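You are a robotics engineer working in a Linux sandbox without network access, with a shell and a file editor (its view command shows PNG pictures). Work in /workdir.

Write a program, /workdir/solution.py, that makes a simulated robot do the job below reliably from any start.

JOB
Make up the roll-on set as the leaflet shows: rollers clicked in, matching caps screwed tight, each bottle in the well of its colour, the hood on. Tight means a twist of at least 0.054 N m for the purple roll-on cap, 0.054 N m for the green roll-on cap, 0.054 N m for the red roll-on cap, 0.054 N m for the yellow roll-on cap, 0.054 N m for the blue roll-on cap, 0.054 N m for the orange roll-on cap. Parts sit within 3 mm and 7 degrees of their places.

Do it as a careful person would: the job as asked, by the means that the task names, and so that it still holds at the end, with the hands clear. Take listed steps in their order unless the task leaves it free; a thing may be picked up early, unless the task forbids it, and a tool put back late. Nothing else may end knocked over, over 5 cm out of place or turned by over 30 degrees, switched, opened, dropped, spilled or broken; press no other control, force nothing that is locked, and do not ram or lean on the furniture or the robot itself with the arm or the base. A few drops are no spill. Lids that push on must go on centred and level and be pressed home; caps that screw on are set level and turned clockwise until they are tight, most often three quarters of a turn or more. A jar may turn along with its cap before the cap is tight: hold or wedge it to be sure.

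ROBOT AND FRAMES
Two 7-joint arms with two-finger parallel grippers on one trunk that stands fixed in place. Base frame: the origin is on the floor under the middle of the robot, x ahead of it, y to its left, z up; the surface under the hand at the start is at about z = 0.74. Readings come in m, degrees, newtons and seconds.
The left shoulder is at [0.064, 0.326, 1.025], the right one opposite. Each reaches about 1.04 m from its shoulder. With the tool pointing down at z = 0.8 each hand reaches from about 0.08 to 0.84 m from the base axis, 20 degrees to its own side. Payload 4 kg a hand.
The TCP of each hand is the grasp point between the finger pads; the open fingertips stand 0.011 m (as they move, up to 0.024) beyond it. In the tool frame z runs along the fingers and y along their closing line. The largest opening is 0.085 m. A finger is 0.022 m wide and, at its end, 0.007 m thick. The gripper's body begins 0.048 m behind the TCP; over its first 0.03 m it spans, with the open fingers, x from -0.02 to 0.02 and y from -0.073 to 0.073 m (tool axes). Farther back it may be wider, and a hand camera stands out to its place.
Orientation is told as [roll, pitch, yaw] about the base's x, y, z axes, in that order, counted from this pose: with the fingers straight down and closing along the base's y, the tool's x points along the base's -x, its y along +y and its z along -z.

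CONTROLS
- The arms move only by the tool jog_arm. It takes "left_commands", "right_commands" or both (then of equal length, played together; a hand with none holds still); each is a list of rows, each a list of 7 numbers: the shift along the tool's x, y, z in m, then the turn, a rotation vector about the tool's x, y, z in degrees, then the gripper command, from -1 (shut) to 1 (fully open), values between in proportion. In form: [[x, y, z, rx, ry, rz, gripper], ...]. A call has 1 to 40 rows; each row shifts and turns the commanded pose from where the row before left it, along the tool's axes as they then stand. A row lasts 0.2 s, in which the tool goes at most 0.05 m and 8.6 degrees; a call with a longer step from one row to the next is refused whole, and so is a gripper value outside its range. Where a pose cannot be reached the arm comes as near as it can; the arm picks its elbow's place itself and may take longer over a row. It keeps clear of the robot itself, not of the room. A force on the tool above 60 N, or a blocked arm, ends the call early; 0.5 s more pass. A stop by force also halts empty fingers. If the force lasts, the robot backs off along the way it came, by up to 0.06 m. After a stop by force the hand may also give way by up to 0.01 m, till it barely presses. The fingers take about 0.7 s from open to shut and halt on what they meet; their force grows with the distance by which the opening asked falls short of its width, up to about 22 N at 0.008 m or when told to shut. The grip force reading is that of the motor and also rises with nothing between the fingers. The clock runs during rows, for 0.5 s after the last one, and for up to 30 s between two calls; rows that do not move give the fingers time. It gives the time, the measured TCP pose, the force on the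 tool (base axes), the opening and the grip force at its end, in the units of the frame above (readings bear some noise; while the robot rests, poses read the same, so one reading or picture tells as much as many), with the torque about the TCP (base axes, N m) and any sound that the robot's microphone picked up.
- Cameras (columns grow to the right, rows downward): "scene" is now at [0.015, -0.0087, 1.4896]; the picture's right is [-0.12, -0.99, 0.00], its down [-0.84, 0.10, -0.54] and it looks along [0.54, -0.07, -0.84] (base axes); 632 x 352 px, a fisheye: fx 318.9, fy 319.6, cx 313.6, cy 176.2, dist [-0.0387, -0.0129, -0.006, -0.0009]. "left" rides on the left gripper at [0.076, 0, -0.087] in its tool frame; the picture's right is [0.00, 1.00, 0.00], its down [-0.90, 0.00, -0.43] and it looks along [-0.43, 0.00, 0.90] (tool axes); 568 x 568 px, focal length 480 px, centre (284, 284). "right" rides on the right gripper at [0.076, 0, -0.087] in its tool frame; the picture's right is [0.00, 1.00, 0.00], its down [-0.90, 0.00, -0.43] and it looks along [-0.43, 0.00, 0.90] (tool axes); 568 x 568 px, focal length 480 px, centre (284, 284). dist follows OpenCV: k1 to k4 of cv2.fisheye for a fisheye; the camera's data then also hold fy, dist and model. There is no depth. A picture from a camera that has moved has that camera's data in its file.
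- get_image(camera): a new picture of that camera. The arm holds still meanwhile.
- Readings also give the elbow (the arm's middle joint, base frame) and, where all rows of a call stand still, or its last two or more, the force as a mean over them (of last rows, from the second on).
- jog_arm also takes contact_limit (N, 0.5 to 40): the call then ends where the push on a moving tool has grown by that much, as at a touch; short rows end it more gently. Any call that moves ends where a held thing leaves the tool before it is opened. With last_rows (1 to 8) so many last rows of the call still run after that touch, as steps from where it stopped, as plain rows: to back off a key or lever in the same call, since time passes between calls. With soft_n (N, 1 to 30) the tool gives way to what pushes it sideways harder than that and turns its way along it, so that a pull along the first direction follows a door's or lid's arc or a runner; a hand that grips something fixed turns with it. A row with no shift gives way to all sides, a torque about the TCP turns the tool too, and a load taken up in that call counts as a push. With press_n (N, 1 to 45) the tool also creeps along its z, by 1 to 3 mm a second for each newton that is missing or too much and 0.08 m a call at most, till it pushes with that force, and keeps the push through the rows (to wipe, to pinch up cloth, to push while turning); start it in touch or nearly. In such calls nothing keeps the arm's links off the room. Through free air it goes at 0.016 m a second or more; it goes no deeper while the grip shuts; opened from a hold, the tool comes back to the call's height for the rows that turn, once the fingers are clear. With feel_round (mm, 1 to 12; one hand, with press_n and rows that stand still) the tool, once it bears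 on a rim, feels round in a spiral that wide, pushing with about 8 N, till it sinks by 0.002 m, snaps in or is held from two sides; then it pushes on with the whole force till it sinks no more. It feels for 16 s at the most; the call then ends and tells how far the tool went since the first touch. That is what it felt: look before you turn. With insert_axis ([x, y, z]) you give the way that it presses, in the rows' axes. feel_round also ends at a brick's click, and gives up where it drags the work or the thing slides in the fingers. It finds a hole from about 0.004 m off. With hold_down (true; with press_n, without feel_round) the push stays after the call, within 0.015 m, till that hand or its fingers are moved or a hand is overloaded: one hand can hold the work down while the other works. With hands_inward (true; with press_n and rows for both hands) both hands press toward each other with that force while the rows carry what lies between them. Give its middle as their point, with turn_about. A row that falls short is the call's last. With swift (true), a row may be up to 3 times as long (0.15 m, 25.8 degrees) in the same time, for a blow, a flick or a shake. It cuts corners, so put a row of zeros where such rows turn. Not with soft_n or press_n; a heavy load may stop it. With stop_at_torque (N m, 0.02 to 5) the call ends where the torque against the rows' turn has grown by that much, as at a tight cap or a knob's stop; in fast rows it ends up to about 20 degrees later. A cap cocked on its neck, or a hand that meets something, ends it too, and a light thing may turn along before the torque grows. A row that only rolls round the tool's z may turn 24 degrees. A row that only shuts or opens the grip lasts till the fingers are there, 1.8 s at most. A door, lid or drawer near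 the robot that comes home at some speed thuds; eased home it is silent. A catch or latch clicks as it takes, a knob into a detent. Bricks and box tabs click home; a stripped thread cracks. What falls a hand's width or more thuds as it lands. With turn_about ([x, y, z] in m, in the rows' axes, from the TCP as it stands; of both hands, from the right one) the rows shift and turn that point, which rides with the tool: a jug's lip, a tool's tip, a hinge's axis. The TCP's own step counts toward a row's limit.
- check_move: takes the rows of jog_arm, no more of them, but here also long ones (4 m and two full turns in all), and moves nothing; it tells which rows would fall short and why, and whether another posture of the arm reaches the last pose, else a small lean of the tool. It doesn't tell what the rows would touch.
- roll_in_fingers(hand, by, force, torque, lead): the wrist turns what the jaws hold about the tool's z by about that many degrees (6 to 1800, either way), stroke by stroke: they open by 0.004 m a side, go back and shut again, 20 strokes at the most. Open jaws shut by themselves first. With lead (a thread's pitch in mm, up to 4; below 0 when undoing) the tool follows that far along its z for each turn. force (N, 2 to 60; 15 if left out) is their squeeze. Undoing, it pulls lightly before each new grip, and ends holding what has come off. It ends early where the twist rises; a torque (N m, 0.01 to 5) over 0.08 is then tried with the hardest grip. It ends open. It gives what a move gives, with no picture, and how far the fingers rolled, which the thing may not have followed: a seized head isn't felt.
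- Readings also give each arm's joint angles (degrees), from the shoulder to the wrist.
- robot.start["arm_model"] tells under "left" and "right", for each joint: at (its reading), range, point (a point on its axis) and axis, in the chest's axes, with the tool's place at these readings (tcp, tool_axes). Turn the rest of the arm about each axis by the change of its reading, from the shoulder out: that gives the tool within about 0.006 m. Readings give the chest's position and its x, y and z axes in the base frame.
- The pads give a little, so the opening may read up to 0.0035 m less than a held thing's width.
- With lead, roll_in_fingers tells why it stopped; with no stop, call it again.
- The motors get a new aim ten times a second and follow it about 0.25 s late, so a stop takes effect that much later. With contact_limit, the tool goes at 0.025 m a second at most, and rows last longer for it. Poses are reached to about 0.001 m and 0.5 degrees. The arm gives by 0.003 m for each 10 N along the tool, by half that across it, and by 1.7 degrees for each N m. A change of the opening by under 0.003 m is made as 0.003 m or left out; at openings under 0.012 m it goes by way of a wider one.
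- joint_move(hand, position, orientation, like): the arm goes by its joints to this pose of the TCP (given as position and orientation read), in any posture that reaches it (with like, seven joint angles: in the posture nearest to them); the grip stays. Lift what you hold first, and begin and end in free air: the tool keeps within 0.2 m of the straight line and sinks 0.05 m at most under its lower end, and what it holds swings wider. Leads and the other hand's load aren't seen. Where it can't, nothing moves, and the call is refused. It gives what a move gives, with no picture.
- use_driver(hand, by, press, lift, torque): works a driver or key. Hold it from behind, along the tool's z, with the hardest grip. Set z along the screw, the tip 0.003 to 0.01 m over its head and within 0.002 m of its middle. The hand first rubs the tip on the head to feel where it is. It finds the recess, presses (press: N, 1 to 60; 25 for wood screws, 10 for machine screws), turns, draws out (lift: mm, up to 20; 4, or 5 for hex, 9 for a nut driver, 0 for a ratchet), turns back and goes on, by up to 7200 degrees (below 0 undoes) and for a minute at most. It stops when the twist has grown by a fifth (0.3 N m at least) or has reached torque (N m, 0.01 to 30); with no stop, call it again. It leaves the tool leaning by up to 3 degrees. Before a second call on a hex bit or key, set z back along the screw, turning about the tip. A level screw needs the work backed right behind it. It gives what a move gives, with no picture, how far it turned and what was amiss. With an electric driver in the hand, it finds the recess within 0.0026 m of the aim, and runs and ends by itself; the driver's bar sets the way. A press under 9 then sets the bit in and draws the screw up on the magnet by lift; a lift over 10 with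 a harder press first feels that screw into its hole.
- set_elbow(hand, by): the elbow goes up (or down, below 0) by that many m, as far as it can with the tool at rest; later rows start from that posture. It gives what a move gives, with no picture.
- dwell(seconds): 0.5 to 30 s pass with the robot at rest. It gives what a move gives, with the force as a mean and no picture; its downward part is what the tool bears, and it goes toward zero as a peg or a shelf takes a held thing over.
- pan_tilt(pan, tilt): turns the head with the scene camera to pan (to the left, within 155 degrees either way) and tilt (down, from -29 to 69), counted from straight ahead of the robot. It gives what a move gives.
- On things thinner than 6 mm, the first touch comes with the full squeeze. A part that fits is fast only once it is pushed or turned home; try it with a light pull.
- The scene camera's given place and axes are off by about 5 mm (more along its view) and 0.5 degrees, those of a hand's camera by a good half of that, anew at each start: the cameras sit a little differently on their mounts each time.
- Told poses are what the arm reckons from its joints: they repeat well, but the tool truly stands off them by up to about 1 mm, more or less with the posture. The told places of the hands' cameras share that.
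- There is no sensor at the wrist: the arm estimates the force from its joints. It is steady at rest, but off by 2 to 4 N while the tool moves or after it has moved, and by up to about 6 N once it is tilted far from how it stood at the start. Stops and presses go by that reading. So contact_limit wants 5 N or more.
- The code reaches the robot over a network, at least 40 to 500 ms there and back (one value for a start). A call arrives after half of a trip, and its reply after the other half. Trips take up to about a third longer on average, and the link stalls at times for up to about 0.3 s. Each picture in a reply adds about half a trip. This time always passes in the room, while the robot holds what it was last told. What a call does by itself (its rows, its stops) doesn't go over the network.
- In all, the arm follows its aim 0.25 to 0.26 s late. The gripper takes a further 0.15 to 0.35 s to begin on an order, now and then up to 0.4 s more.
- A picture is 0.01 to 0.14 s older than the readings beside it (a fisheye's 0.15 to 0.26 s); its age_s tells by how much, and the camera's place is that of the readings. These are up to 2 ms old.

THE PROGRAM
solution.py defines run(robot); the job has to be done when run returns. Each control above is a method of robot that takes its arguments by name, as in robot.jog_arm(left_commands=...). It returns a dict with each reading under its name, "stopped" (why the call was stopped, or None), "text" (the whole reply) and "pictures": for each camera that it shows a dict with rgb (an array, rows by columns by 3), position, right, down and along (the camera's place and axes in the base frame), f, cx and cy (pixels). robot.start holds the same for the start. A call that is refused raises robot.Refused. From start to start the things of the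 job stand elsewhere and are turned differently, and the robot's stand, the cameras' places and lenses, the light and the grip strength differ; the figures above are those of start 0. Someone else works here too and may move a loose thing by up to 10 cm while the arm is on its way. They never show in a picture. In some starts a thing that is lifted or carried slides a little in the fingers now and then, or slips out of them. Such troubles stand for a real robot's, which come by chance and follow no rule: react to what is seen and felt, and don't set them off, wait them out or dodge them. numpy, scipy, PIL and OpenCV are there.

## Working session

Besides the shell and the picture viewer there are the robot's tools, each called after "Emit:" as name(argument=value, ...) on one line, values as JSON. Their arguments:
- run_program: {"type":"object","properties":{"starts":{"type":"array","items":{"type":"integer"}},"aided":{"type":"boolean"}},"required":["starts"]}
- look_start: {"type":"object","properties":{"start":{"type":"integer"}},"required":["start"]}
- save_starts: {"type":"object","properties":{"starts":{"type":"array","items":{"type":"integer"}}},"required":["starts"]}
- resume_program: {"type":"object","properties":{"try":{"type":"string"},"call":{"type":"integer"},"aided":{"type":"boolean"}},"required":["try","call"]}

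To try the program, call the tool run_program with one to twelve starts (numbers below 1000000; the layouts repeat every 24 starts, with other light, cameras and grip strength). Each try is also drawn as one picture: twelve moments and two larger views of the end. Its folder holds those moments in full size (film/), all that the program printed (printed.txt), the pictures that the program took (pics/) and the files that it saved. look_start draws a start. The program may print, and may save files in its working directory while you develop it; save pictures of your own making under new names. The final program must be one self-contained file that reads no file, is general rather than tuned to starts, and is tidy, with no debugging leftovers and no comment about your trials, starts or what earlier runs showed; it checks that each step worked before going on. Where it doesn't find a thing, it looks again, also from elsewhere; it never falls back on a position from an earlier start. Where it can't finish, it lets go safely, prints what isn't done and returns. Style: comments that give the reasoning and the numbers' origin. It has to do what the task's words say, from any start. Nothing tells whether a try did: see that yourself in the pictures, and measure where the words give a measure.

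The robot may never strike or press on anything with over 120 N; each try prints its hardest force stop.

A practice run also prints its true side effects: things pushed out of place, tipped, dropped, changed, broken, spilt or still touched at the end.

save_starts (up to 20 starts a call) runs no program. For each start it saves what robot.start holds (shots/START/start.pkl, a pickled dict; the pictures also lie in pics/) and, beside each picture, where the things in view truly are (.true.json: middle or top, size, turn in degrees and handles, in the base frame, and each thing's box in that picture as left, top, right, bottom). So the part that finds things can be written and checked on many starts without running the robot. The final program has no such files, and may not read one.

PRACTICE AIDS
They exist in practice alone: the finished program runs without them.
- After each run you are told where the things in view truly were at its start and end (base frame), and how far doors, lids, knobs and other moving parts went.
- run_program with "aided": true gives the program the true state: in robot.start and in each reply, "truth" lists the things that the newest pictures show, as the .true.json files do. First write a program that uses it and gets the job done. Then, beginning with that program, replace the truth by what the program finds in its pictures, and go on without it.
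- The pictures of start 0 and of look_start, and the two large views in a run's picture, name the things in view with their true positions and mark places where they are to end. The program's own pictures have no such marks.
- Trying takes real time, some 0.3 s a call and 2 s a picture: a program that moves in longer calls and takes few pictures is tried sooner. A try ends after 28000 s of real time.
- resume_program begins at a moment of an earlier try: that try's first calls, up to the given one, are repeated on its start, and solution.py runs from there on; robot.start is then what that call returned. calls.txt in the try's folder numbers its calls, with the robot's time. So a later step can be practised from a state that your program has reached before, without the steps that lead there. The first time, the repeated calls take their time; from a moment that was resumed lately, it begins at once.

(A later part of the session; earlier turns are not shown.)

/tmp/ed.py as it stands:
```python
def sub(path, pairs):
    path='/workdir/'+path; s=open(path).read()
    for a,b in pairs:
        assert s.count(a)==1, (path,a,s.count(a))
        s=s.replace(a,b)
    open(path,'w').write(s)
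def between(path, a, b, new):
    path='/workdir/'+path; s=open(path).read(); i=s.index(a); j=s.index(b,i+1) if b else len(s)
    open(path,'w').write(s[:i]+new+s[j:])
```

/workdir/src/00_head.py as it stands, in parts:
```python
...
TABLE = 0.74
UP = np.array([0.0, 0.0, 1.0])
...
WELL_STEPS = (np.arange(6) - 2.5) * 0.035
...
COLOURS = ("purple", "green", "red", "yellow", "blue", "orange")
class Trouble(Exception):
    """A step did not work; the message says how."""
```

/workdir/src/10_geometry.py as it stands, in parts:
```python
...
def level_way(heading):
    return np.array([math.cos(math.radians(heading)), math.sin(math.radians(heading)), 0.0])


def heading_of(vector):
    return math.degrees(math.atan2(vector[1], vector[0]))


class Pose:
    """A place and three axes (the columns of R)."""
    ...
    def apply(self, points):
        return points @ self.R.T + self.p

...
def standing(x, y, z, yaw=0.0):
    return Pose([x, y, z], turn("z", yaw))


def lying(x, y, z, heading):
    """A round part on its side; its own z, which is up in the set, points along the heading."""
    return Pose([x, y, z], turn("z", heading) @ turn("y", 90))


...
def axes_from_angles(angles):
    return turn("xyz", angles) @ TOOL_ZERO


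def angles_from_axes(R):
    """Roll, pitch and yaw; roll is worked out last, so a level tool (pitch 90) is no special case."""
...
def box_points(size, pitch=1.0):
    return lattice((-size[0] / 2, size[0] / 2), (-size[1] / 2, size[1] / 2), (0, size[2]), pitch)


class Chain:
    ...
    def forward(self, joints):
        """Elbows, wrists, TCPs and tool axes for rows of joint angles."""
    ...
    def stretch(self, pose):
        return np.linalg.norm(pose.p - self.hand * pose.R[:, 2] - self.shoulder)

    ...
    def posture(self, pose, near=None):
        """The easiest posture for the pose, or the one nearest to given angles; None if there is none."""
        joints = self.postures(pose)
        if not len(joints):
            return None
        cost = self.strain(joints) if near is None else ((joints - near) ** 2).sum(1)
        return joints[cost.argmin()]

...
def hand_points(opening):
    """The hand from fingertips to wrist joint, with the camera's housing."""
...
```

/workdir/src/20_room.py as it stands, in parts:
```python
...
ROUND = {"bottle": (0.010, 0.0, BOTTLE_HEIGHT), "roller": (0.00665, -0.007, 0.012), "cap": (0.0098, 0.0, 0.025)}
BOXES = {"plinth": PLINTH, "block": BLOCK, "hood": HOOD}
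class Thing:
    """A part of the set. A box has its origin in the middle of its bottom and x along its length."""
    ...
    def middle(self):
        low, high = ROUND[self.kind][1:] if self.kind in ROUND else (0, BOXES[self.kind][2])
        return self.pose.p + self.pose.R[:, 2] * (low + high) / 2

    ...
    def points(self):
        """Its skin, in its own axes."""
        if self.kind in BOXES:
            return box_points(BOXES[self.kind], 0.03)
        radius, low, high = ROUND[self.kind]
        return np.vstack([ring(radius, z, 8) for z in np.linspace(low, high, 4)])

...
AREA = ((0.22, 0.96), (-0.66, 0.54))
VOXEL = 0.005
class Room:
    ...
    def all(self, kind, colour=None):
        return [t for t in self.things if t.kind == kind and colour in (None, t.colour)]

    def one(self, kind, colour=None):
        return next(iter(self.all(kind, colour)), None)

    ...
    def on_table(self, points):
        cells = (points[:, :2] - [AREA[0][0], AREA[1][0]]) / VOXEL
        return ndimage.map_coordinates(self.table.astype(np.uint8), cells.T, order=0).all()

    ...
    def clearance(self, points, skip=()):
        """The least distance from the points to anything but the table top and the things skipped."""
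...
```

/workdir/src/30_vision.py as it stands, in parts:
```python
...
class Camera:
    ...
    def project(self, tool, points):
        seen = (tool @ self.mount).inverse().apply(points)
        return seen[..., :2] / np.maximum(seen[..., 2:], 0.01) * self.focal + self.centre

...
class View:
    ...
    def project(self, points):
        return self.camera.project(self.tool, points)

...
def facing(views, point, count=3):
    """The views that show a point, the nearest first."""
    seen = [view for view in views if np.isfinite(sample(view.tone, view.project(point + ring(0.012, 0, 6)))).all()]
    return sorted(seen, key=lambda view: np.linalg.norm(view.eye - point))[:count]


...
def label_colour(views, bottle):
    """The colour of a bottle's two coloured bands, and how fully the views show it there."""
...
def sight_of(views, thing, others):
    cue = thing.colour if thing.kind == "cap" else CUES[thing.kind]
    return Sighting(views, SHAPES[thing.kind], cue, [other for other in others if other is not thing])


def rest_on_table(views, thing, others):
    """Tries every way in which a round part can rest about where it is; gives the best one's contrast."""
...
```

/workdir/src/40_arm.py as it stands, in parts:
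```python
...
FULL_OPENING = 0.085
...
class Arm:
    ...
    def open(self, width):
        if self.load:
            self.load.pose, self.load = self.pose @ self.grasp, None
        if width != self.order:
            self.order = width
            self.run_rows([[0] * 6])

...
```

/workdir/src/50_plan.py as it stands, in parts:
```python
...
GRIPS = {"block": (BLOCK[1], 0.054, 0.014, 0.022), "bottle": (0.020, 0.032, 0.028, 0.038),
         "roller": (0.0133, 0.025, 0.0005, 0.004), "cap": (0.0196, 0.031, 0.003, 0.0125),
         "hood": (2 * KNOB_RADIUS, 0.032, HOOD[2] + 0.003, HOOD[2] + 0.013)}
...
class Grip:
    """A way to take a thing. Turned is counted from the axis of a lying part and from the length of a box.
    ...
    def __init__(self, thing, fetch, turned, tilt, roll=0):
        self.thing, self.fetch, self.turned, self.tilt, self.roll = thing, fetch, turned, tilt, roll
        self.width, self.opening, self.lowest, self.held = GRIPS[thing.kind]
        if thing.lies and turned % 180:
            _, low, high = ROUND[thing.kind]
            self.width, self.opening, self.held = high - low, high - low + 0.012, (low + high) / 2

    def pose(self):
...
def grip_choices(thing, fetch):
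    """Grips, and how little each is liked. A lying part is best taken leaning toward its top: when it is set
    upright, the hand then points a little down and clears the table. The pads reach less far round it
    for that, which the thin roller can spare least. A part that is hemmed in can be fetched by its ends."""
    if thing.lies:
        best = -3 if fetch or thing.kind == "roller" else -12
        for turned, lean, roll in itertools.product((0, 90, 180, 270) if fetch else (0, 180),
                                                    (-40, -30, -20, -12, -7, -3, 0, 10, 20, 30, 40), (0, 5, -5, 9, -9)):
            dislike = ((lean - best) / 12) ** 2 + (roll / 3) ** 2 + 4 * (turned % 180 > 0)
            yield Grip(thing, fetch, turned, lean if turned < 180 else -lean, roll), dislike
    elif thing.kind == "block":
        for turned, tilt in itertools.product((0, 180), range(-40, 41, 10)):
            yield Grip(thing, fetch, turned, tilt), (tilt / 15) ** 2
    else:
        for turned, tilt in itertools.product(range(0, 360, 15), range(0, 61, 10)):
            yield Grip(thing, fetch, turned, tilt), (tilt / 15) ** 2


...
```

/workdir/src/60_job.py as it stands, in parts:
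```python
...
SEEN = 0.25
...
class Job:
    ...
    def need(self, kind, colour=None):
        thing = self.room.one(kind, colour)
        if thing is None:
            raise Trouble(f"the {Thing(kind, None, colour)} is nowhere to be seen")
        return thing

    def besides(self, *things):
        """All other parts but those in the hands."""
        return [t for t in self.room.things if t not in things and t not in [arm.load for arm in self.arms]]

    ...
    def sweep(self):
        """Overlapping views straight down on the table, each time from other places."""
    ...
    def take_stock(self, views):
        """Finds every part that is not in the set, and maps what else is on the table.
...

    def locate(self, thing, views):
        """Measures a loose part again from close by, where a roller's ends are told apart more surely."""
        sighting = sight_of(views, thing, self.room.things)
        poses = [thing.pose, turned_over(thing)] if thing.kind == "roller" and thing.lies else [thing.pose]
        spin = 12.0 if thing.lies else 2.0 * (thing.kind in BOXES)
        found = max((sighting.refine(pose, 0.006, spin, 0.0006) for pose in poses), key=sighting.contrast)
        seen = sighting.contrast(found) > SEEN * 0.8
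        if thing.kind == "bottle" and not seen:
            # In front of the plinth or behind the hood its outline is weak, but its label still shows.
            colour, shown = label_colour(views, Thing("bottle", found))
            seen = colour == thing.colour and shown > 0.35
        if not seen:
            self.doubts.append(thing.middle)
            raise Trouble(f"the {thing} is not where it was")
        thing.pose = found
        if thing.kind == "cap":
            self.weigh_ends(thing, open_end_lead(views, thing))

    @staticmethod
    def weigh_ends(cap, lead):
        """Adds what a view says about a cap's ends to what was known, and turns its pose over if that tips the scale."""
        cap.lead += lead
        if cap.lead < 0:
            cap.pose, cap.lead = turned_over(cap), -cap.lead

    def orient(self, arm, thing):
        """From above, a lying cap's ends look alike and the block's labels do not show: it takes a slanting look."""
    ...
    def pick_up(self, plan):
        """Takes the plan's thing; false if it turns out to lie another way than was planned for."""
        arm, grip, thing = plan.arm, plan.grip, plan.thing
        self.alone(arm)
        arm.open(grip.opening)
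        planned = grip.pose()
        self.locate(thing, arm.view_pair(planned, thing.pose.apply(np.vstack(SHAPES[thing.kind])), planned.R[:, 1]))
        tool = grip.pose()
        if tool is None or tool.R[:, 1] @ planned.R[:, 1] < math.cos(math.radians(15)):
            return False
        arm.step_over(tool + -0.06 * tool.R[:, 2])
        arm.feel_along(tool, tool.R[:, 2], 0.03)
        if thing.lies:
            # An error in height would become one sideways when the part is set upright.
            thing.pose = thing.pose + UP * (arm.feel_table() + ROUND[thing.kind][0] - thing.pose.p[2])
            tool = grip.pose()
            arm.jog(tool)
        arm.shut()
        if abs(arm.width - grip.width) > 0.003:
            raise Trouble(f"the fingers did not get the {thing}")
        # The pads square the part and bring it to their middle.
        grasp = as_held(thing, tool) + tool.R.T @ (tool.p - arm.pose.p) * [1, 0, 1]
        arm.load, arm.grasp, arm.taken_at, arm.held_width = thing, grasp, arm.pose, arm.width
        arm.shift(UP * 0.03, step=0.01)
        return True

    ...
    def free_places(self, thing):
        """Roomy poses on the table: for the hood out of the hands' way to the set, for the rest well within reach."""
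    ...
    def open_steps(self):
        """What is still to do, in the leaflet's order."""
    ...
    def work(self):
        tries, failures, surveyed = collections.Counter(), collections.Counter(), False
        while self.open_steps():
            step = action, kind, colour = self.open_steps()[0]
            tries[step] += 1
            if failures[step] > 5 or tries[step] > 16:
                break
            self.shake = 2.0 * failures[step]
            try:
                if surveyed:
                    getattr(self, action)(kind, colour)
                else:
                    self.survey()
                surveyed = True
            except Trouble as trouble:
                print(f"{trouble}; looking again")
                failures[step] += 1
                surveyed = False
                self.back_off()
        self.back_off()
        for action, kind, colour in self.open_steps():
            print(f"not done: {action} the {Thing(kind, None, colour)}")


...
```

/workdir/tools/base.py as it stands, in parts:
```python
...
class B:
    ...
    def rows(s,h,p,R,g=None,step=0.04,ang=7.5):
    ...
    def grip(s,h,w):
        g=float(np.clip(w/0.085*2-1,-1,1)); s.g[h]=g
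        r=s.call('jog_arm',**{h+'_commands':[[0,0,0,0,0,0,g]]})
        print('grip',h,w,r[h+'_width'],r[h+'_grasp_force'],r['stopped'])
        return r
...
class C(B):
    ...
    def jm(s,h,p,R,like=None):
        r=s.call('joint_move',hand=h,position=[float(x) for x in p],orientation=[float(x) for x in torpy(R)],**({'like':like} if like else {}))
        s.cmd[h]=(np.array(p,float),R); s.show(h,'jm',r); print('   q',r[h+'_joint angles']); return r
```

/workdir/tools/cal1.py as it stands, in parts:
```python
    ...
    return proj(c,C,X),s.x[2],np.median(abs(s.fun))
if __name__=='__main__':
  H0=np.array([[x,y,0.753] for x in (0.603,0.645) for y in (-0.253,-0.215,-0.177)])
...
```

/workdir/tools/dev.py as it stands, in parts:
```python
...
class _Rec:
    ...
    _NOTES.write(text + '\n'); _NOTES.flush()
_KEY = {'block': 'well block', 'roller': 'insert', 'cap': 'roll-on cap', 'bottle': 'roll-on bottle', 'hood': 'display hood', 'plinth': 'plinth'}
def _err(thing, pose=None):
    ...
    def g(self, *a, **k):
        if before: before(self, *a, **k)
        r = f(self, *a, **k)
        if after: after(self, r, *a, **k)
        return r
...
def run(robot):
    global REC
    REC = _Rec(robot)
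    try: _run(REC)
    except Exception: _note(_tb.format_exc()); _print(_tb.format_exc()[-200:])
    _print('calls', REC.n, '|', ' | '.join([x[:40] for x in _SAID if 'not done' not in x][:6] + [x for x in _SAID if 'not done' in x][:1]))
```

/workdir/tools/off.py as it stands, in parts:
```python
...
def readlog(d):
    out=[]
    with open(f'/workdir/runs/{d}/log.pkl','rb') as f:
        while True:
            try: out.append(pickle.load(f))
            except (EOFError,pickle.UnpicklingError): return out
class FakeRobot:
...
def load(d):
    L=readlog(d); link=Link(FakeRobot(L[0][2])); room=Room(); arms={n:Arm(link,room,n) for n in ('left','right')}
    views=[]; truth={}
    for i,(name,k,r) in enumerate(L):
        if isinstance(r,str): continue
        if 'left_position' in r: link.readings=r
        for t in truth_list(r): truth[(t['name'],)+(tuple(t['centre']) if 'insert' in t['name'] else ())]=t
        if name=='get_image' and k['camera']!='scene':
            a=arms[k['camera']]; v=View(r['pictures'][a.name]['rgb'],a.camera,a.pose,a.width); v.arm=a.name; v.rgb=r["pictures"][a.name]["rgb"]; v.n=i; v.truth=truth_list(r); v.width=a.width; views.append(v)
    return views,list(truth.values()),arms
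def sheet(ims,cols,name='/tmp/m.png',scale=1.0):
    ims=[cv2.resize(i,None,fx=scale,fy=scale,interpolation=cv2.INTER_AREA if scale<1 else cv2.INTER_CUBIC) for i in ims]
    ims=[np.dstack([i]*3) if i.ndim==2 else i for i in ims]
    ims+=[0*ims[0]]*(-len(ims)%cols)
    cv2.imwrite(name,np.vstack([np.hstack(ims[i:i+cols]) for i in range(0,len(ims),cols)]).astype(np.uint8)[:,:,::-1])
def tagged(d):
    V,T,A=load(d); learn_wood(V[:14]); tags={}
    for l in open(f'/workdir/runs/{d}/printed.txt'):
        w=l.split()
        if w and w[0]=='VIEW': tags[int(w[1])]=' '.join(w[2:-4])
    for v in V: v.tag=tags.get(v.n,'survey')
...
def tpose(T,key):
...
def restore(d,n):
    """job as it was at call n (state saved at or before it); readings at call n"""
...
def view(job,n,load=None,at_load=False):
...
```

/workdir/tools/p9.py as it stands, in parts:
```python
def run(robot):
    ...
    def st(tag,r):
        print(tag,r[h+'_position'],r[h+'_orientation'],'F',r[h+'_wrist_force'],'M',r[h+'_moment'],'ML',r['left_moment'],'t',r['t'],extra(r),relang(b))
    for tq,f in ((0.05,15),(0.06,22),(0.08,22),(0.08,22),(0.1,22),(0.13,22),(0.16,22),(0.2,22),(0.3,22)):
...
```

```bash
cd /workdir; cat > tools/fake.py <<'E'
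"""Kinematic dry run of the whole job: fake.py LAYOUT[:SEED] ..."""
exec(open('/workdir/tools/off.py').read())
import copy,traceback
def base_room(k):
    f='/tmp/room%d.pkl'%k
    if not os.path.exists(f):
        V,T,A=tagged('015_start%d'%k); job=Job(FakeRobot(readlog('015_start%d'%k)[0][2])); job.take_stock(V[:14]); r=job.room
        for t in r.things:
            if t.kind in BOXES: t.pose=tpose(T,{'block':'well block'}.get(t.kind,t.kind))
        pickle.dump(([(t.kind,t.colour,t.pose.p,t.pose.R) for t in r.things],r.foreign,r.table,readlog('015_start%d'%k)[0][2]),open(f,'wb'))
    return pickle.load(open(f,'rb'))
def scatter(room,rng):
    loose=[t for t in room.things if t.kind!='plinth']; pl=room.one('plinth'); room.things=[]
    def place(t,make,gap):
        for _ in range(3000):
            t.pose=make(); pts=t.pose.apply(t.points() if t.kind in ROUND else box_points(BOXES[t.kind],0.012))
            if room.clearance(pts)>gap and room.on_table(pts+[-0.03,0,0]): room.things.append(t); return
        raise SystemExit('no place for %s'%t)
    U=rng.uniform
    place(pl,lambda: standing(U(0.59,0.75),U(-0.18,0.08),TABLE,U(-102,-78)),0.025)
    for t in sorted(loose,key=lambda t:t.kind not in BOXES):
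        if t.kind=='hood':
            back=rng.random()<0.7
            place(t,lambda: standing(*(pl.pose.p[:2]+[U(0.08,0.13),U(-0.06,0.06)] if back and rng.random()<0.99 else (U(0.38,0.8),U(-0.3,0.3))),TABLE,U(-105,-75)),0.02)
        elif t.kind=='block': place(t,lambda: standing(U(0.37,0.62),U(-0.2,0.2),TABLE,U(-180,180)),0.02)
        elif t.kind=='bottle': place(t,lambda: standing(U(0.37,0.85),U(-0.15,0.4),TABLE),0.03)
        elif t.kind=='roller': place(t,lambda: lying(U(0.37,0.8),U(-0.45,0.1),TABLE+0.00665,U(-180,180)),0.022)
        else: place(t,lambda: lying(U(0.36,0.78),U(-0.42,0.42),TABLE+0.0098,U(-180,180)),0.022)
class Sim:
    class Refused(Exception): pass
    def __init__(s,start): s.start=start; s.r={k:copy.deepcopy(v) for k,v in start.items() if k!='pictures'}; s.n=0; s.least=(1,''); s.gap=(1,''); s.warn=collections.Counter(); s.top=0; s.width=None
    def put(s,arm,pose,j):
        s.r=dict(s.r); s.r[arm.name+'_position']=pose.p; s.r[arm.name+'_orientation']=angles_from_axes(pose.R); s.r[arm.name+'_joint angles']=j
    def reply(s,stopped=None,text=''): s.n+=1; return dict(s.r,stopped=stopped,text=text)
    def limbs(s,arm,j,pose):
        e,w,t,a=arm.chain.forward(j); return np.vstack([np.linspace(arm.chain.shoulder,e[0],6),np.linspace(e[0],w[0],8)]),pose.apply(hand_points(round(float(s.r[arm.name+'_width']),3)))
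    def check(s,arm,j,pose):
        o=s.job.arms[arm.name=='left']; a,h=s.limbs(arm,j,pose); b,g=s.limbs(o,o.joints,o.pose)
        D=lambda x,y: np.linalg.norm(x[:,None]-y[None],axis=2).min()
        d=min(D(a,b)-0.11,D(a,g[::4])-0.055,D(h[::4],b)-0.055)
        if d<0.15: d=min(d,D(h[::2],g[::2]))
        if d<s.gap[0]: s.gap=(d,s.step)
        if arm.load: s.top=max(s.top,pose.p[2])
    def joint_move(s,hand,position,orientation,like):
        arm=s.job.arms[hand=='right']; pose=Pose(position,axes_from_angles(orientation)); j0=arm.joints
        for j in np.linspace(j0,like,5)[1:]:
            e,w,t,a=arm.chain.forward(j); s.check(arm,j,Pose(t[0],a[0]))
        s.put(arm,pose,np.array(like)); return s.reply()
    def jog_arm(s,left_commands=None,right_commands=None,contact_limit=None):
        arm=s.job.arms[left_commands is None]; rows=left_commands or right_commands; pose=p0=arm.pose; j=arm.joints; text=''
        for row in rows:
            pose=pose@Pose(row[:3],Rotation.from_rotvec(row[3:6],degrees=True).as_matrix())
        if contact_limit and contact_limit>20: pose=p0+-0.006*UP; text='heard: snap'
        if contact_limit==6: pose=pose+0.003*UP
        if np.linalg.norm(pose.p-p0.p)>1e-5:
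            k=arm.chain.posture(pose,j)
            if k is None: s.warn['unreach '+s.step+' '+sys._getframe(4).f_code.co_name]+=1
            elif abs(k-j).max()>75: s.warn['jump '+s.step+' '+sys._getframe(4).f_code.co_name]+=1; j=k
            else: j=k
            s.check(arm,j,pose)
        s.put(arm,pose,j); w=(rows[-1][6]+1)/2*0.085
        s.r[arm.name+'_width']=w if w>0 else (s.width or 0.0) if s.r[arm.name+'_width']>0.0195+0.002 or s.r[arm.name+'_width']==0.025 else s.r[arm.name+'_width'] if arm.load or s.step.startswith('tighten') else 0.0
        if w==0 and arm.load: s.r[arm.name+'_width']=arm.held_width
        return s.reply(None,text)
    def roll_in_fingers(s,**k): return s.reply('torque')
class Dry(Job):
    def survey(s):
        s.sim.step='survey'; s.sweep(); s.need('plinth').fitted=True
    def locate(s,thing,views): thing.lead=1.0 if thing.kind=='cap' else thing.lead
    def pick_up(s,plan):
        s.sim.width=plan.grip.width; s.moves.append(str(plan.thing)[:9]+'>' if plan.aside else ''); s.worst=max(s.worst,(round(plan.cost,1),s.sim.step)); return Job.pick_up(s,plan)
    def align_set(s,arm,tool,shape,cue,pose,others=()): return Job.align_set(s,arm,tool,shape,cue,pose,others)
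    def fit(s,k,c): s.sim.step='fit %s %s'%(k,c); Job.fit(s,k,c)
    def press(s,k,c): s.sim.step='press '+c; s.sim.width=0; Job.press(s,k,c)
    def tighten(s,k,c): s.sim.step='tighten '+c; s.sim.width=0.02; Job.tighten(s,k,c)
class Sighting:
    def __init__(s,*a): pass
    def refine(s,pose,*a): return pose
    def contrast(s,p): return 1.0
Arm.look=lambda s,at_load=False: 1
Arm.feel_table=lambda s: TABLE
open_end_lead=lambda v,c: 1.0
def read_block(v,b): return dict(zip(COLOURS,WELL_STEPS))
_print=print; SAID=[]
def print(*a): SAID.append('%s: %s'%(SIM.step,a[0].replace('; looking again','')))
def dry(arg):
    global SIM
    k,seed=(list(map(int,arg.split(':')))+[0])[:2]; things,foreign,table,start=ROOMS[k]
    SIM=Sim(start); job=SIM.job=Dry(SIM); job.sim=SIM; job.moves=[]; job.worst=(0,''); room=job.room; room.foreign,room.table=foreign,table; SAID.clear()
    room.things+=[Thing(kind,Pose(p,R),c) for kind,c,p,R in things]
    pl=room.one('plinth')
    if pl.pose.R[1,0]>0: pl.pose=pl.pose@standing(0,0,0,180)
    if seed: scatter(room,np.random.default_rng(seed*100+k))
    t0=time.process_time(); job.first={str(t):t.middle for t in room.things}
    try: job.work()
    except Exception: _print(traceback.format_exc()[-600:])
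    _print(arg,'set(%.2f,%.2f)'%tuple(pl.pose.p[:2]),'OK' if not job.open_steps() else 'FAIL','%.0fs'%(time.process_time()-t0),SIM.n,'aside:',''.join(job.moves),'worst',float(job.worst[0]),job.worst[1],'| arms %.3f %s'%SIM.gap,dict(list(SIM.warn.items())[:3]) or '',list(dict.fromkeys(x for x in SAID if 'not done' not in x))[:3] or '',flush=True)
    return job
ROOMS={k:pickle.load(open('/tmp/room%d.pkl'%k,'rb')) for k in range(12) if os.path.exists('/tmp/room%d.pkl'%k)}
if __name__=='__main__':
    for a in sys.argv[1:]: dry(a)
E
cat > /tmp/mkrooms.py <<'E'
exec(open('/workdir/tools/fake.py').read().split('def scatter')[0])
for k in map(int,sys.argv[1:]): r=base_room(k); print(k,len(r[0]),flush=True)
E
export OMP_NUM_THREADS=1; python /tmp/mkrooms.py 0 1 2 3 4 5 & python /tmp/mkrooms.py 6 7 8 9 10 11; wait; python tools/fake.py 0 & python tools/fake.py 9; wait
```

```text
6 20
0 21
1 20
7 19
8 21
2 20
9 20
3 20
4 19
10 20
11 20
5 20
9 set(0.63,-0.16) FAIL 4s 418 aside:  worst 0.6 fit bottle green | arms 0.308 fit block None  ['fit bottle red: the red bottle is nowhere to be seen']
0 set(0.64,0.03) FAIL 36s 742 aside: roller> worst 4.9 fit roller yellow | arms 0.209 fit roller purple  ['fit roller orange: no hand can bring the roller to its place']
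```

```bash
cd /workdir; python - <<'E'
exec(open('/tmp/ed.py').read())
sub('tools/fake.py',[("    pl=room.one('plinth')\n    if pl.pose","""    for kind,c in [(a,b) for a in ('bottle','cap') for b in COLOURS if not room.one(a,b)]+[('roller',None)]*(6-len(room.all('roller'))):
        t=Thing(kind,standing(0,0,TABLE),c); t.pose=Job.free_places(job,t)[0]; room.things.append(t)
    pl=room.one('plinth')\n    if pl.pose""")])
E
cat > /tmp/d6.py <<'E'
exec(open('/workdir/tools/fake.py').read().split("if __name__")[0]); print=_print
things,foreign,table,start=ROOMS[0]; job=Job(FakeRobot(start)); room=job.room; room.foreign,room.table=foreign,table
room.things+=[Thing(kind,Pose(p,R),c) for kind,c,p,R in things]
th=min(room.all('roller'),key=lambda t:np.linalg.norm(t.middle[:2]-[0.784,-0.239])); print(th.middle,heading_of(th.pose.R[:,2]))
H=(room.foreign<=0).sum(2)*VOXEL; j=int((th.middle[1]-AREA[1][0])/VOXEL)
print([(round(AREA[0][0]+i*VOXEL,3),round(H[i,j],3)) for i in range(108,148,3)])
out=[]
for g,dis in grip_choices(th,True):
    t=g.pose()
    if t is None: continue
    hp=hand_points(g.opening); pts=np.vstack([t.apply(hp-UP*b) for b in (0,0.025,0.06)])
    out.append((round(1000*float(room.clearance(pts,[th])),1),g.turned,g.tilt,g.roll,job.arms[1].chain.posture(t) is not None,round(float(job.arms[1].chain.stretch(t)-job.arms[1].chain.reach),3), round(float((t.R@job.arms[1].camera.mount.R)[2,2]),2)))
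for o in sorted(out)[::-1][:10]: print(o)
E
OMP_NUM_THREADS=1 python /tmp/d6.py
```

```text
[ 0.783  -0.2365  0.7467] -94.14308340465507
[(0.76, np.float64(0.0)), (0.775, np.float64(0.0)), (0.79, np.float64(0.0)), (0.805, np.float64(0.035)), (0.82, np.float64(0.08)), (0.835, np.float64(0.12)), (0.85, np.float64(0.16)), (0.865, np.float64(0.2)), (0.88, np.float64(0.245)), (0.895, np.float64(0.27)), (0.91, np.float64(0.27)), (0.925, np.float64(0.27)), (0.94, np.float64(0.27)), (0.955, np.float64(0.27))]
(-2.5, 270, 40, 5, False, 0.203, -0.96)
(-2.5, 270, 40, 0, False, 0.2, -0.97)
(-2.5, 270, 40, -5, False, 0.196, -0.96)
(-2.5, 270, 30, 5, False, 0.157, -0.99)
(-2.5, 270, 30, 0, False, 0.154, -1.0)
(-2.5, 270, 30, -5, False, 0.149, -0.99)
(-2.5, 270, 20, 5, False, 0.107, -0.99)
(-2.5, 270, 20, 0, False, 0.104, -1.0)
(-2.5, 270, 20, -5, False, 0.098, -0.99)
(-2.5, 270, 12, 5, False, 0.067, -0.97)
```

```bash
cd /workdir; cat > /tmp/d7.py <<'E'
exec(open('/workdir/tools/off.py').read())
job=restore('021_start0',100); room=job.room
V=[view(job,i) for i,(n,k,r) in enumerate(job.L[:100]) if n=='get_image'][:21]
H=(room.foreign<=0).sum(2)*VOXEL
ims=[]
for v in facing(V,np.array([0.784,-0.239,TABLE]),5)[::4]:
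    im=v.rgb.copy(); e=(H>0)&~ndimage.binary_erosion(H>0)
    for i,j in np.argwhere(e):
        u=np.round(v.project(np.array([AREA[0][0]+i*VOXEL,AREA[1][0]+j*VOXEL,TABLE]))).astype(int)
        if 0<=u[0]<568 and 0<=u[1]<568: cv2.circle(im,tuple(map(int,u)),1,(255,0,255),-1)
    ims.append(im)
sheet(ims,2)
E
OMP_NUM_THREADS=1 python /tmp/d7.py
```

```text
(no output)
```

View /tmp/m.png

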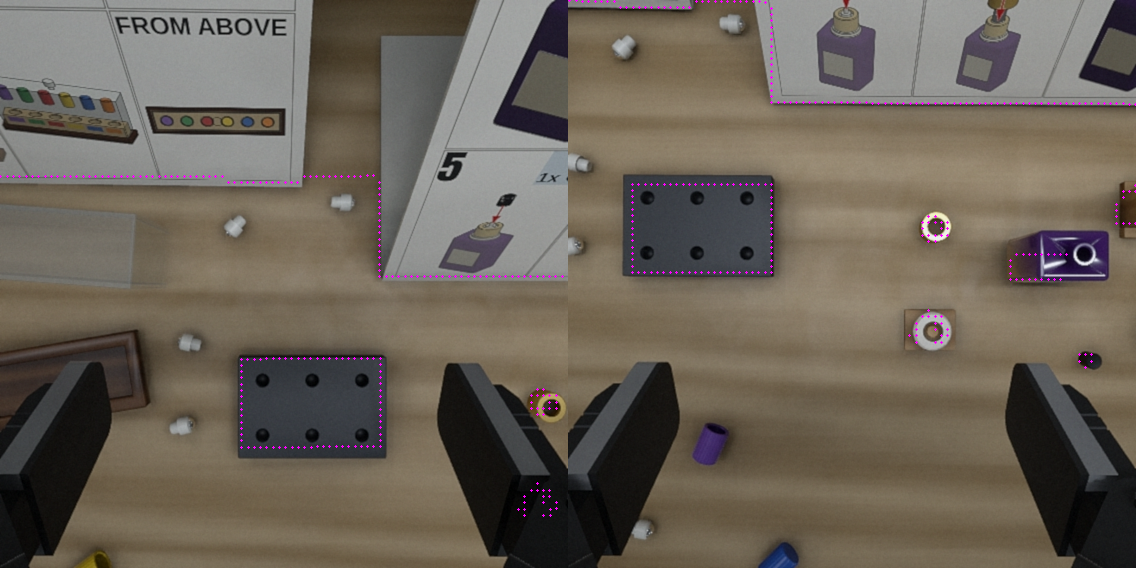

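```bash
cd /workdir; python - <<'E'
exec(open('/tmp/ed.py').read())
P='src/50_plan.py'
sub(P,[('''            _, low, high = ROUND[thing.kind]
            self.width, self.opening, self.held = high - low, high - low + 0.012, (low + high) / 2
''','''            radius, low, high = ROUND[thing.kind]
            self.width = float(abs(level_way(turned)) @ [2 * radius, high - low, 0])
            self.opening, self.held = min(self.width + 0.01, FULL_OPENING), (low + high) / 2
'''),
('''A part that is hemmed in can be fetched by its ends."""''','''A part that is hemmed in can be fetched by its ends or askew."""'''),
('''        for turned, lean, roll in itertools.product((0, 90, 180, 270) if fetch else (0, 180),
                                                    (-40, -30, -20, -12, -7, -3, 0, 10, 20, 30, 40), (0, 5, -5, 9, -9)):
            dislike = ((lean - best) / 12) ** 2 + (roll / 3) ** 2 + 4 * (turned % 180 > 0)
            yield Grip(thing, fetch, turned, lean if turned < 180 else -lean, roll), dislike
''','''        for turned, lean, roll in itertools.product((0, 180), (-40, -30, -20, -12, -7, -3, 0, 10, 20, 30, 40), (0, 5, -5, 9, -9)):
            yield Grip(thing, fetch, turned, lean if turned == 0 else -lean, roll), ((lean - best) / 12) ** 2 + (roll / 3) ** 2
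        for turned, tilt in itertools.product(range(0, 360, 18), range(-40, 51, 10)):
            if fetch and turned % 180:
                yield Grip(thing, fetch, turned, tilt), 4 + (tilt / 20) ** 2 + 3 * math.sin(math.radians(2 * turned)) ** 2
'''),
])
J='src/60_job.py'
sub(J,[('''        if abs(arm.width - grip.width) > 0.003:
''','''        if not GRIPS[thing.kind][0] - 0.003 < arm.width < grip.width + 0.003:
''')])
between(J,'    def locate(','    @staticmethod','''    def locate(self, thing, views):
        """Measures a loose part again from close by. A lying one may have rolled or turned a little,
        and a roller's ends are told apart more surely from there."""
        sighting = sight_of(views, thing, self.room.things)
        poses = [sighting.refine(thing.pose, 0.006, 12.0 if thing.lies else 2.0 * (thing.kind in BOXES), 0.0006)]
        if thing.lies and (thing.kind == "roller" or sighting.contrast(poses[0]) < 2 * SEEN):
            afresh = Thing(thing.kind, poses[0], thing.colour)
            if rest_on_table(views, afresh, self.besides(thing)) > sighting.contrast(poses[0]) + 0.03:
                poses, thing.lead = [afresh.pose], 0.0
        found = poses[0]
        seen = sighting.contrast(found) > SEEN * 0.8
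        if thing.kind == "bottle" and not seen:
            # In front of the plinth or behind the hood its outline is weak, but its label still shows.
            colour, shown = label_colour(views, Thing("bottle", found))
            seen = colour == thing.colour and shown > 0.35
        if not seen:
            self.doubts.append(thing.middle)
            raise Trouble(f"the {thing} is not where it was")
        thing.pose = found
        if thing.kind == "cap":
            self.weigh_ends(thing, open_end_lead(views, thing))

''')
s=open(J).read()
s=s.replace('poses = [sighting.refine(thing.pose, 0.006, 12.0 if thing.lies else 2.0 * (thing.kind in BOXES), 0.0006)]','found = sighting.refine(thing.pose, 0.006, 12.0 if thing.lies else 2.0 * (thing.kind in BOXES), 0.0006)').replace('poses[0]','found').replace('        found = found\n','').replace('poses, thing.lead = [afresh.pose], 0.0','found, thing.lead = afresh.pose, 0.0')
open(J,'w').write(s)
sub(J,[('''        planned = grip.pose()
''','''        planned, lay = grip.pose(), thing.lies
'''),('if tool is None or tool.R','if tool is None or thing.lies != lay or tool.R')])
sub('tools/fake.py',[("if s.r[arm.name+'_width']>0.0195+0.002 or s.r[arm.name+'_width']==0.025 else","if s.r[arm.name+'_width']>0.0215 else")])
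E
export OMP_NUM_THREADS=1; timeout 550 python tools/fake.py 0 1 2 3 4 5 > /tmp/f1.txt & timeout 550 python tools/fake.py 6 7 8 9 10 11 > /tmp/f2.txt; wait; cat /tmp/f1.txt /tmp/f2.txt
```

```text
0 set(0.64,0.03) FAIL 41s 742 aside: roller> worst 4.9 fit roller yellow | arms 0.209 fit roller purple  ['fit roller orange: no hand can bring the roller to its place']
1 set(0.70,-0.09) FAIL 47s 1207 aside: hood>orange ca> worst 10.1 fit cap orange | arms -0.004 tighten green  ['tighten orange: the left hand does not get at the set']
2 set(0.68,-0.03) OK 31s 935 aside:  worst 8.9 fit roller orange | arms 0.001 fit hood None  
3 set(0.65,-0.10) OK 48s 1181 aside: roller> worst 8.7 fit roller blue | arms 0.001 fit hood None  ['fit cap blue: the right hand has no room to look', 'fit cap orange: the right hand has no room to look']
4 set(0.61,-0.08) OK 47s 1058 aside: roller>roller> worst 9.7 fit roller orange | arms -0.015 tighten green {'unreach fit roller blue step_over': 1} ['fit cap blue: the right hand has no room to look']
5 set(0.63,0.00) OK 47s 993 aside: roller>red cap> worst 5.5 fit cap red | arms -0.013 tighten yellow  
6 set(0.73,-0.07) FAIL 34s 1062 aside: roller> worst 9.8 fit roller orange | arms -0.042 tighten green  ['tighten red: the left hand does not get at the set']
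7 set(0.63,0.01) FAIL 55s 1101 aside: roller>hood>roller> worst 8.8 fit roller red | arms 0.108 fit roller green  ['fit roller green: the left hand has no room to look', 'fit roller orange: no hand can bring the roller to its place']
8 set(11953.10,128010.67) FAIL 44s 1247 aside: hood>roller> worst 5.3 fit roller orange | arms -0.001 tighten blue  ['tighten orange: the left hand met something', 'tighten orange: no clear way for the left hand', 'tighten orange: the left hand has no room to look']
9 set(0.63,-0.16) FAIL 80s 1483 aside: hood>roller>roller> worst 8.4 fit roller orange | arms 0.025 tighten purple {'unreach fit cap yellow step_over': 1} ['fit cap red: the right hand has no room to look', 'fit cap yellow: the right hand has no room to look', 'fit cap blue: the right hand has no room to look']
10 set(0.63,0.02) FAIL 46s 1178 aside: roller> worst 8.4 fit roller orange | arms 0.001 fit hood None {'unreach fit roller orange step_over': 1} ['fit hood None: the right hand has no room to look']
11 set(1.15,-0.11) FAIL 35s 1225 aside:  worst 6.7 fit roller orange | arms 0.025 tighten red {'unreach fit cap red step_over': 1} ['fit cap orange: the right hand has no room to look', 'tighten orange: the left hand met something', 'tighten orange: no clear way for the left hand']
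```

```bash
cd /workdir; wc -l src/*.py tools/*.py; cat src/00_head.py src/10_geometry.py
```

```text
    42 src/00_head.py
   207 src/10_geometry.py
   104 src/20_room.py
   524 src/30_vision.py
   307 src/40_arm.py
   139 src/50_plan.py
   531 src/60_job.py
    81 tools/base.py
    49 tools/cal1.py
    52 tools/collect.py
   105 tools/dev.py
   103 tools/fake.py
    24 tools/ik.py
    17 tools/kin.py
    27 tools/meas.py
    11 tools/mont.py
    72 tools/off.py
    19 tools/p1.py
    13 tools/p10.py
    18 tools/p11.py
    39 tools/p2.py
    28 tools/p3.py
    16 tools/p4.py
    22 tools/p5.py
     7 tools/p6.py
    10 tools/p7.py
    15 tools/p8.py
     6 tools/p9.py
    72 tools/vis0.py
  2660 total
"""Makes up the roll-on set in the leaflet's order: block, bottles, rollers, caps, hood.

Lengths are in m and angles in degrees. The sizes of the kit's parts were measured in
pictures and between the fingers; their places are always found with the hand cameras.
"""
import collections
import functools
import itertools
import math

import cv2
import numpy as np
from scipy import ndimage
from scipy.spatial.transform import Rotation

TABLE = 0.74
UP = np.array([0.0, 0.0, 1.0])

# Length, width and height of the kit's three boxes. The hood's height is without its knob.
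PLINTH = (0.236, 0.060, 0.014)
BLOCK = (0.216, 0.038, 0.030)
HOOD = (0.224, 0.046, 0.090)
RECESS_DEPTH = 0.007
KNOB_RADIUS, KNOB_HEIGHT = 0.009, 0.018
WELL_STEPS = (np.arange(6) - 2.5) * 0.035
WELL_RADIUS, WELL_DEPTH = 0.0115, 0.020

# Heights in the made-up set.
BLOCK_SEAT = TABLE + PLINTH[2] - RECESS_DEPTH
BLOCK_TOP = BLOCK_SEAT + BLOCK[2]
BOTTLE_SEAT = BLOCK_TOP - WELL_DEPTH
BOTTLE_HEIGHT = 0.062
NECK_TOP = BOTTLE_SEAT + BOTTLE_HEIGHT
HOOD_SEAT = TABLE + PLINTH[2]

COLOURS = ("purple", "green", "red", "yellow", "blue", "orange")


class Trouble(Exception):
    """A step did not work; the message says how."""


# ---------------------------------------------------------------- geometry

def turn(axis, degrees):
    return Rotation.from_euler(axis, degrees, degrees=True).as_matrix()


def wrap(degrees):
    return (degrees + 180) % 360 - 180


def level_way(heading):
    return np.array([math.cos(math.radians(heading)), math.sin(math.radians(heading)), 0.0])


def heading_of(vector):
    return math.degrees(math.atan2(vector[1], vector[0]))


class Pose:
    """A place and three axes (the columns of R)."""

    def __init__(self, p, R=np.eye(3)):
        self.p = np.array(p, float)
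        self.R = R

    def __matmul__(self, other):
        return Pose(self.p + self.R @ other.p, self.R @ other.R)

    def __add__(self, shift):
        return Pose(self.p + shift, self.R)

    def inverse(self):
        return Pose(-self.R.T @ self.p, self.R.T)

    def apply(self, points):
        return points @ self.R.T + self.p

    @property
    def yaw(self):
        return heading_of(self.R[:, 0])


def standing(x, y, z, yaw=0.0):
    return Pose([x, y, z], turn("z", yaw))


def lying(x, y, z, heading):
    """A round part on its side; its own z, which is up in the set, points along the heading."""
    return Pose([x, y, z], turn("z", heading) @ turn("y", 90))


def tool_axes(heading, tilt=0.0, roll=0.0):
    """Tilt 0 points down with the camera toward the heading; tilt 90 is level with the camera on top."""
    return turn("yxz", [-tilt, roll, heading]) @ np.diag([1.0, -1, -1])


# The robot counts its angles from this pose of the tool.
TOOL_ZERO = np.diag([-1.0, 1, -1])
# A frame for the tool in which its closing line is upright: what slides between the pads moves level in it.
SLIDING = Pose([0, 0, 0], turn("x", 90))


def axes_from_angles(angles):
    return turn("xyz", angles) @ TOOL_ZERO


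def angles_from_axes(R):
    """Roll, pitch and yaw; roll is worked out last, so a level tool (pitch 90) is no special case."""
    M = R @ TOOL_ZERO
    yaw = heading_of(M[:, 0])
    pitch = math.degrees(math.atan2(-M[2, 0], math.hypot(M[0, 0], M[1, 0])))
    rest = (turn("z", yaw) @ turn("y", pitch)).T @ M
    return [math.degrees(math.atan2(rest[2, 1], rest[1, 1])), pitch, yaw]


def ring(radius, height=0.0, count=32):
    a = np.linspace(0, 2 * np.pi, count, endpoint=False)
    return np.c_[radius * np.cos(a), radius * np.sin(a), np.full(count, height)]


def lathe(*profile):
    """Points on a round solid, from (height, radius) pairs in mm."""
    return np.vstack([ring(r / 1000, h / 1000) for h, r in profile])


def lattice(xs, ys, zs, pitch):
    """Points that fill a box, its corners included."""
    ticks = [np.linspace(a, b, int(math.ceil(abs(b - a) / pitch)) + 1) for a, b in (xs, ys, zs)]
    return np.array(list(itertools.product(*ticks)))


def box_points(size, pitch=1.0):
    return lattice((-size[0] / 2, size[0] / 2), (-size[1] / 2, size[1] / 2), (0, size[2]), pitch)


class Chain:
    """An arm as shoulder, elbow and wrist. That is within a centimetre of the real one:
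    enough to choose postures and to check paths."""

    def __init__(self, start, name):
        model = start["arm_model"][name]
        point, axis, tcp = np.array(model["point"]), np.array(model["axis"]), np.array(model["tcp"])
        self.shoulder = np.array(start["chest position"]) + [point[0, 0], point[0, 1], point[1, 2]]
        links = np.array([UP, point[3] - point[1], point[5] - point[3], tcp - point[5]])
        self.upper, self.fore, self.hand = np.linalg.norm(links[1:], axis=1)
        self.sign = np.ones(7)
        self.sign[::2] = np.sign((links * axis[::2]).sum(1))
        self.limit = np.array(model["range"])[:, 1]
        # 3 mm short of straight leaves the elbow bent by 10 degrees.
        self.reach = self.upper + self.fore - 0.003

    def forward(self, joints):
        """Elbows, wrists, TCPs and tool axes for rows of joint angles."""
        a = np.atleast_2d(joints) * self.sign
        first = turn("ZY", a[:, :2])
        second = first @ turn("ZY", a[:, 2:4])
        third = second @ turn("ZYZ", a[:, 4:])
        elbow = self.shoulder + self.upper * first[:, :, 2]
        wrist = elbow + self.fore * second[:, :, 2]
        return elbow, wrist, wrist + self.hand * third[:, :, 2], third * [-1, -1, 1]

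    def stretch(self, pose):
        return np.linalg.norm(pose.p - self.hand * pose.R[:, 2] - self.shoulder)

    def postures(self, pose):
        """All joint angles within range that give the pose, with the elbow above the arm's line and off the trunk."""
        span = self.stretch(pose)
        if not 0.27 < span < self.reach:
            return np.zeros((0, 7))
        wrist = pose.p - self.hand * pose.R[:, 2]
        line = (wrist - self.shoulder) / span
        rise = UP - line * line[2]
        rise /= np.linalg.norm(rise)
        foot = (self.upper ** 2 - self.fore ** 2 + span ** 2) / (2 * span)
        swivel = np.radians(np.arange(-60, 61, 2.0))[:, None]
        elbow = self.shoulder + foot * line + math.sqrt(self.upper ** 2 - foot ** 2) * (
            np.cos(swivel) * rise + np.sin(swivel) * np.cross(line, rise))
        upper, fore = (elbow - self.shoulder) / self.upper, (wrist - elbow) / self.fore
        hinge = np.cross(upper, fore)
        hinge /= np.linalg.norm(hinge, axis=1)[:, None]
        a1 = np.arctan2(upper[:, 1], upper[:, 0])
        across = np.c_[-np.sin(a1), np.cos(a1), 0 * a1]
        a3 = np.arctan2((np.cross(across, hinge) * upper).sum(1), (across * hinge).sum(1))
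        arm = np.c_[a1, np.arccos(upper[:, 2]), a3, np.arccos((upper * fore).sum(1))]
        M = np.stack([np.cross(hinge, fore), hinge, fore], 1) @ (pose.R * [-1, -1, 1])
        hand = np.c_[np.arctan2(M[:, 1, 2], M[:, 0, 2]), np.arccos(np.clip(M[:, 2, 2], -1, 1)),
                     np.arctan2(M[:, 2, 1], -M[:, 2, 0])]
        flipped = hand * [1, -1, 1] + [np.pi, 0, np.pi]
        joints = wrap(np.degrees(np.r_[np.c_[arm, hand], np.c_[arm, flipped]]) * self.sign)
        clear = np.tile(self.off_trunk(elbow, wrist, pose.p) > 0.015, 2)
        return joints[clear & (abs(joints) < self.limit - 4).all(1)]

    @staticmethod
    def off_trunk(elbow, wrist, tcp):
        """How far the forearm and the hand keep outside a column that takes in the trunk and the head."""
        limbs = np.array(np.broadcast_arrays(elbow, (elbow + wrist) / 2, wrist, (wrist + tcp) / 2, tcp))
        return np.hypot(limbs[..., 0] + 0.07, limbs[..., 1]).min(0) - 0.135

    def strain(self, joints):
        """How awkward postures are: elbow swung out, forearm twisted, joints near their ends."""
        near_end = np.maximum(0, 18 - (self.limit - abs(joints)))
        return ((joints[..., 2] / 50) ** 2 + (joints[..., 4] / 80) ** 2 + (near_end ** 2).sum(-1) / 50
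                + np.maximum(0, 25 - joints[..., 3]) ** 2 / 100)

    def posture(self, pose, near=None):
        """The easiest posture for the pose, or the one nearest to given angles; None if there is none."""
        joints = self.postures(pose)
        if not len(joints):
            return None
        cost = self.strain(joints) if near is None else ((joints - near) ** 2).sum(1)
        return joints[cost.argmin()]

    def within_reach(self, pose):
        """The pose, leaned toward the shoulder about the TCP as far as the reach asks for."""
        axis = np.cross(pose.R[:, 2], pose.p - self.shoulder)
        axis /= np.linalg.norm(axis)
        for lean in range(60):
            leaned = Pose(pose.p, Rotation.from_rotvec(axis * lean, degrees=True).as_matrix() @ pose.R)
            if self.stretch(leaned) < self.reach - 0.002:
                break
        return leaned


def tip_length(opening):
    """How far the fingertips stand beyond the TCP: they swing on 57 mm links."""
    return 0.0103 + math.sqrt(0.0571 ** 2 - (opening / 2 - 0.0049) ** 2) - 0.043


def finger_boxes(opening):
    """(x, y, z) ranges, in tool axes, of the tip, root and links of both fingers."""
    tip, half = tip_length(opening), opening / 2
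    boxes = [((-0.011, 0.011), (half, half + 0.008), (tip - 0.018, tip)),
             ((-0.0125, 0.0125), (half, half + 0.014), (tip - 0.04, tip - 0.018)),
             ((-0.019, 0.019), (half, half + 0.032), (tip - 0.065, tip - 0.04)),
             ((-0.02, 0.02), (0.0, max(0.064, half + 0.032)), (-0.09, -0.05))]
    return boxes + [(x, (-y[1], -y[0]), z) for x, y, z in boxes]


@functools.lru_cache(64)
def hand_points(opening):
    """The hand from fingertips to wrist joint, with the camera's housing."""
    fingers = [lattice(*box, 0.008 if box[2][1] > -0.005 else 0.016) for box in finger_boxes(opening)]
    body = [ring(0.04 if z > -0.14 else 0.047, z, 12) for z in np.arange(-0.085, -0.35, -0.03)]
    camera = lattice((0.045, 0.095), (-0.047, 0.047), (-0.12, -0.075), 0.025)
    return np.vstack(fingers + body + [camera])
```

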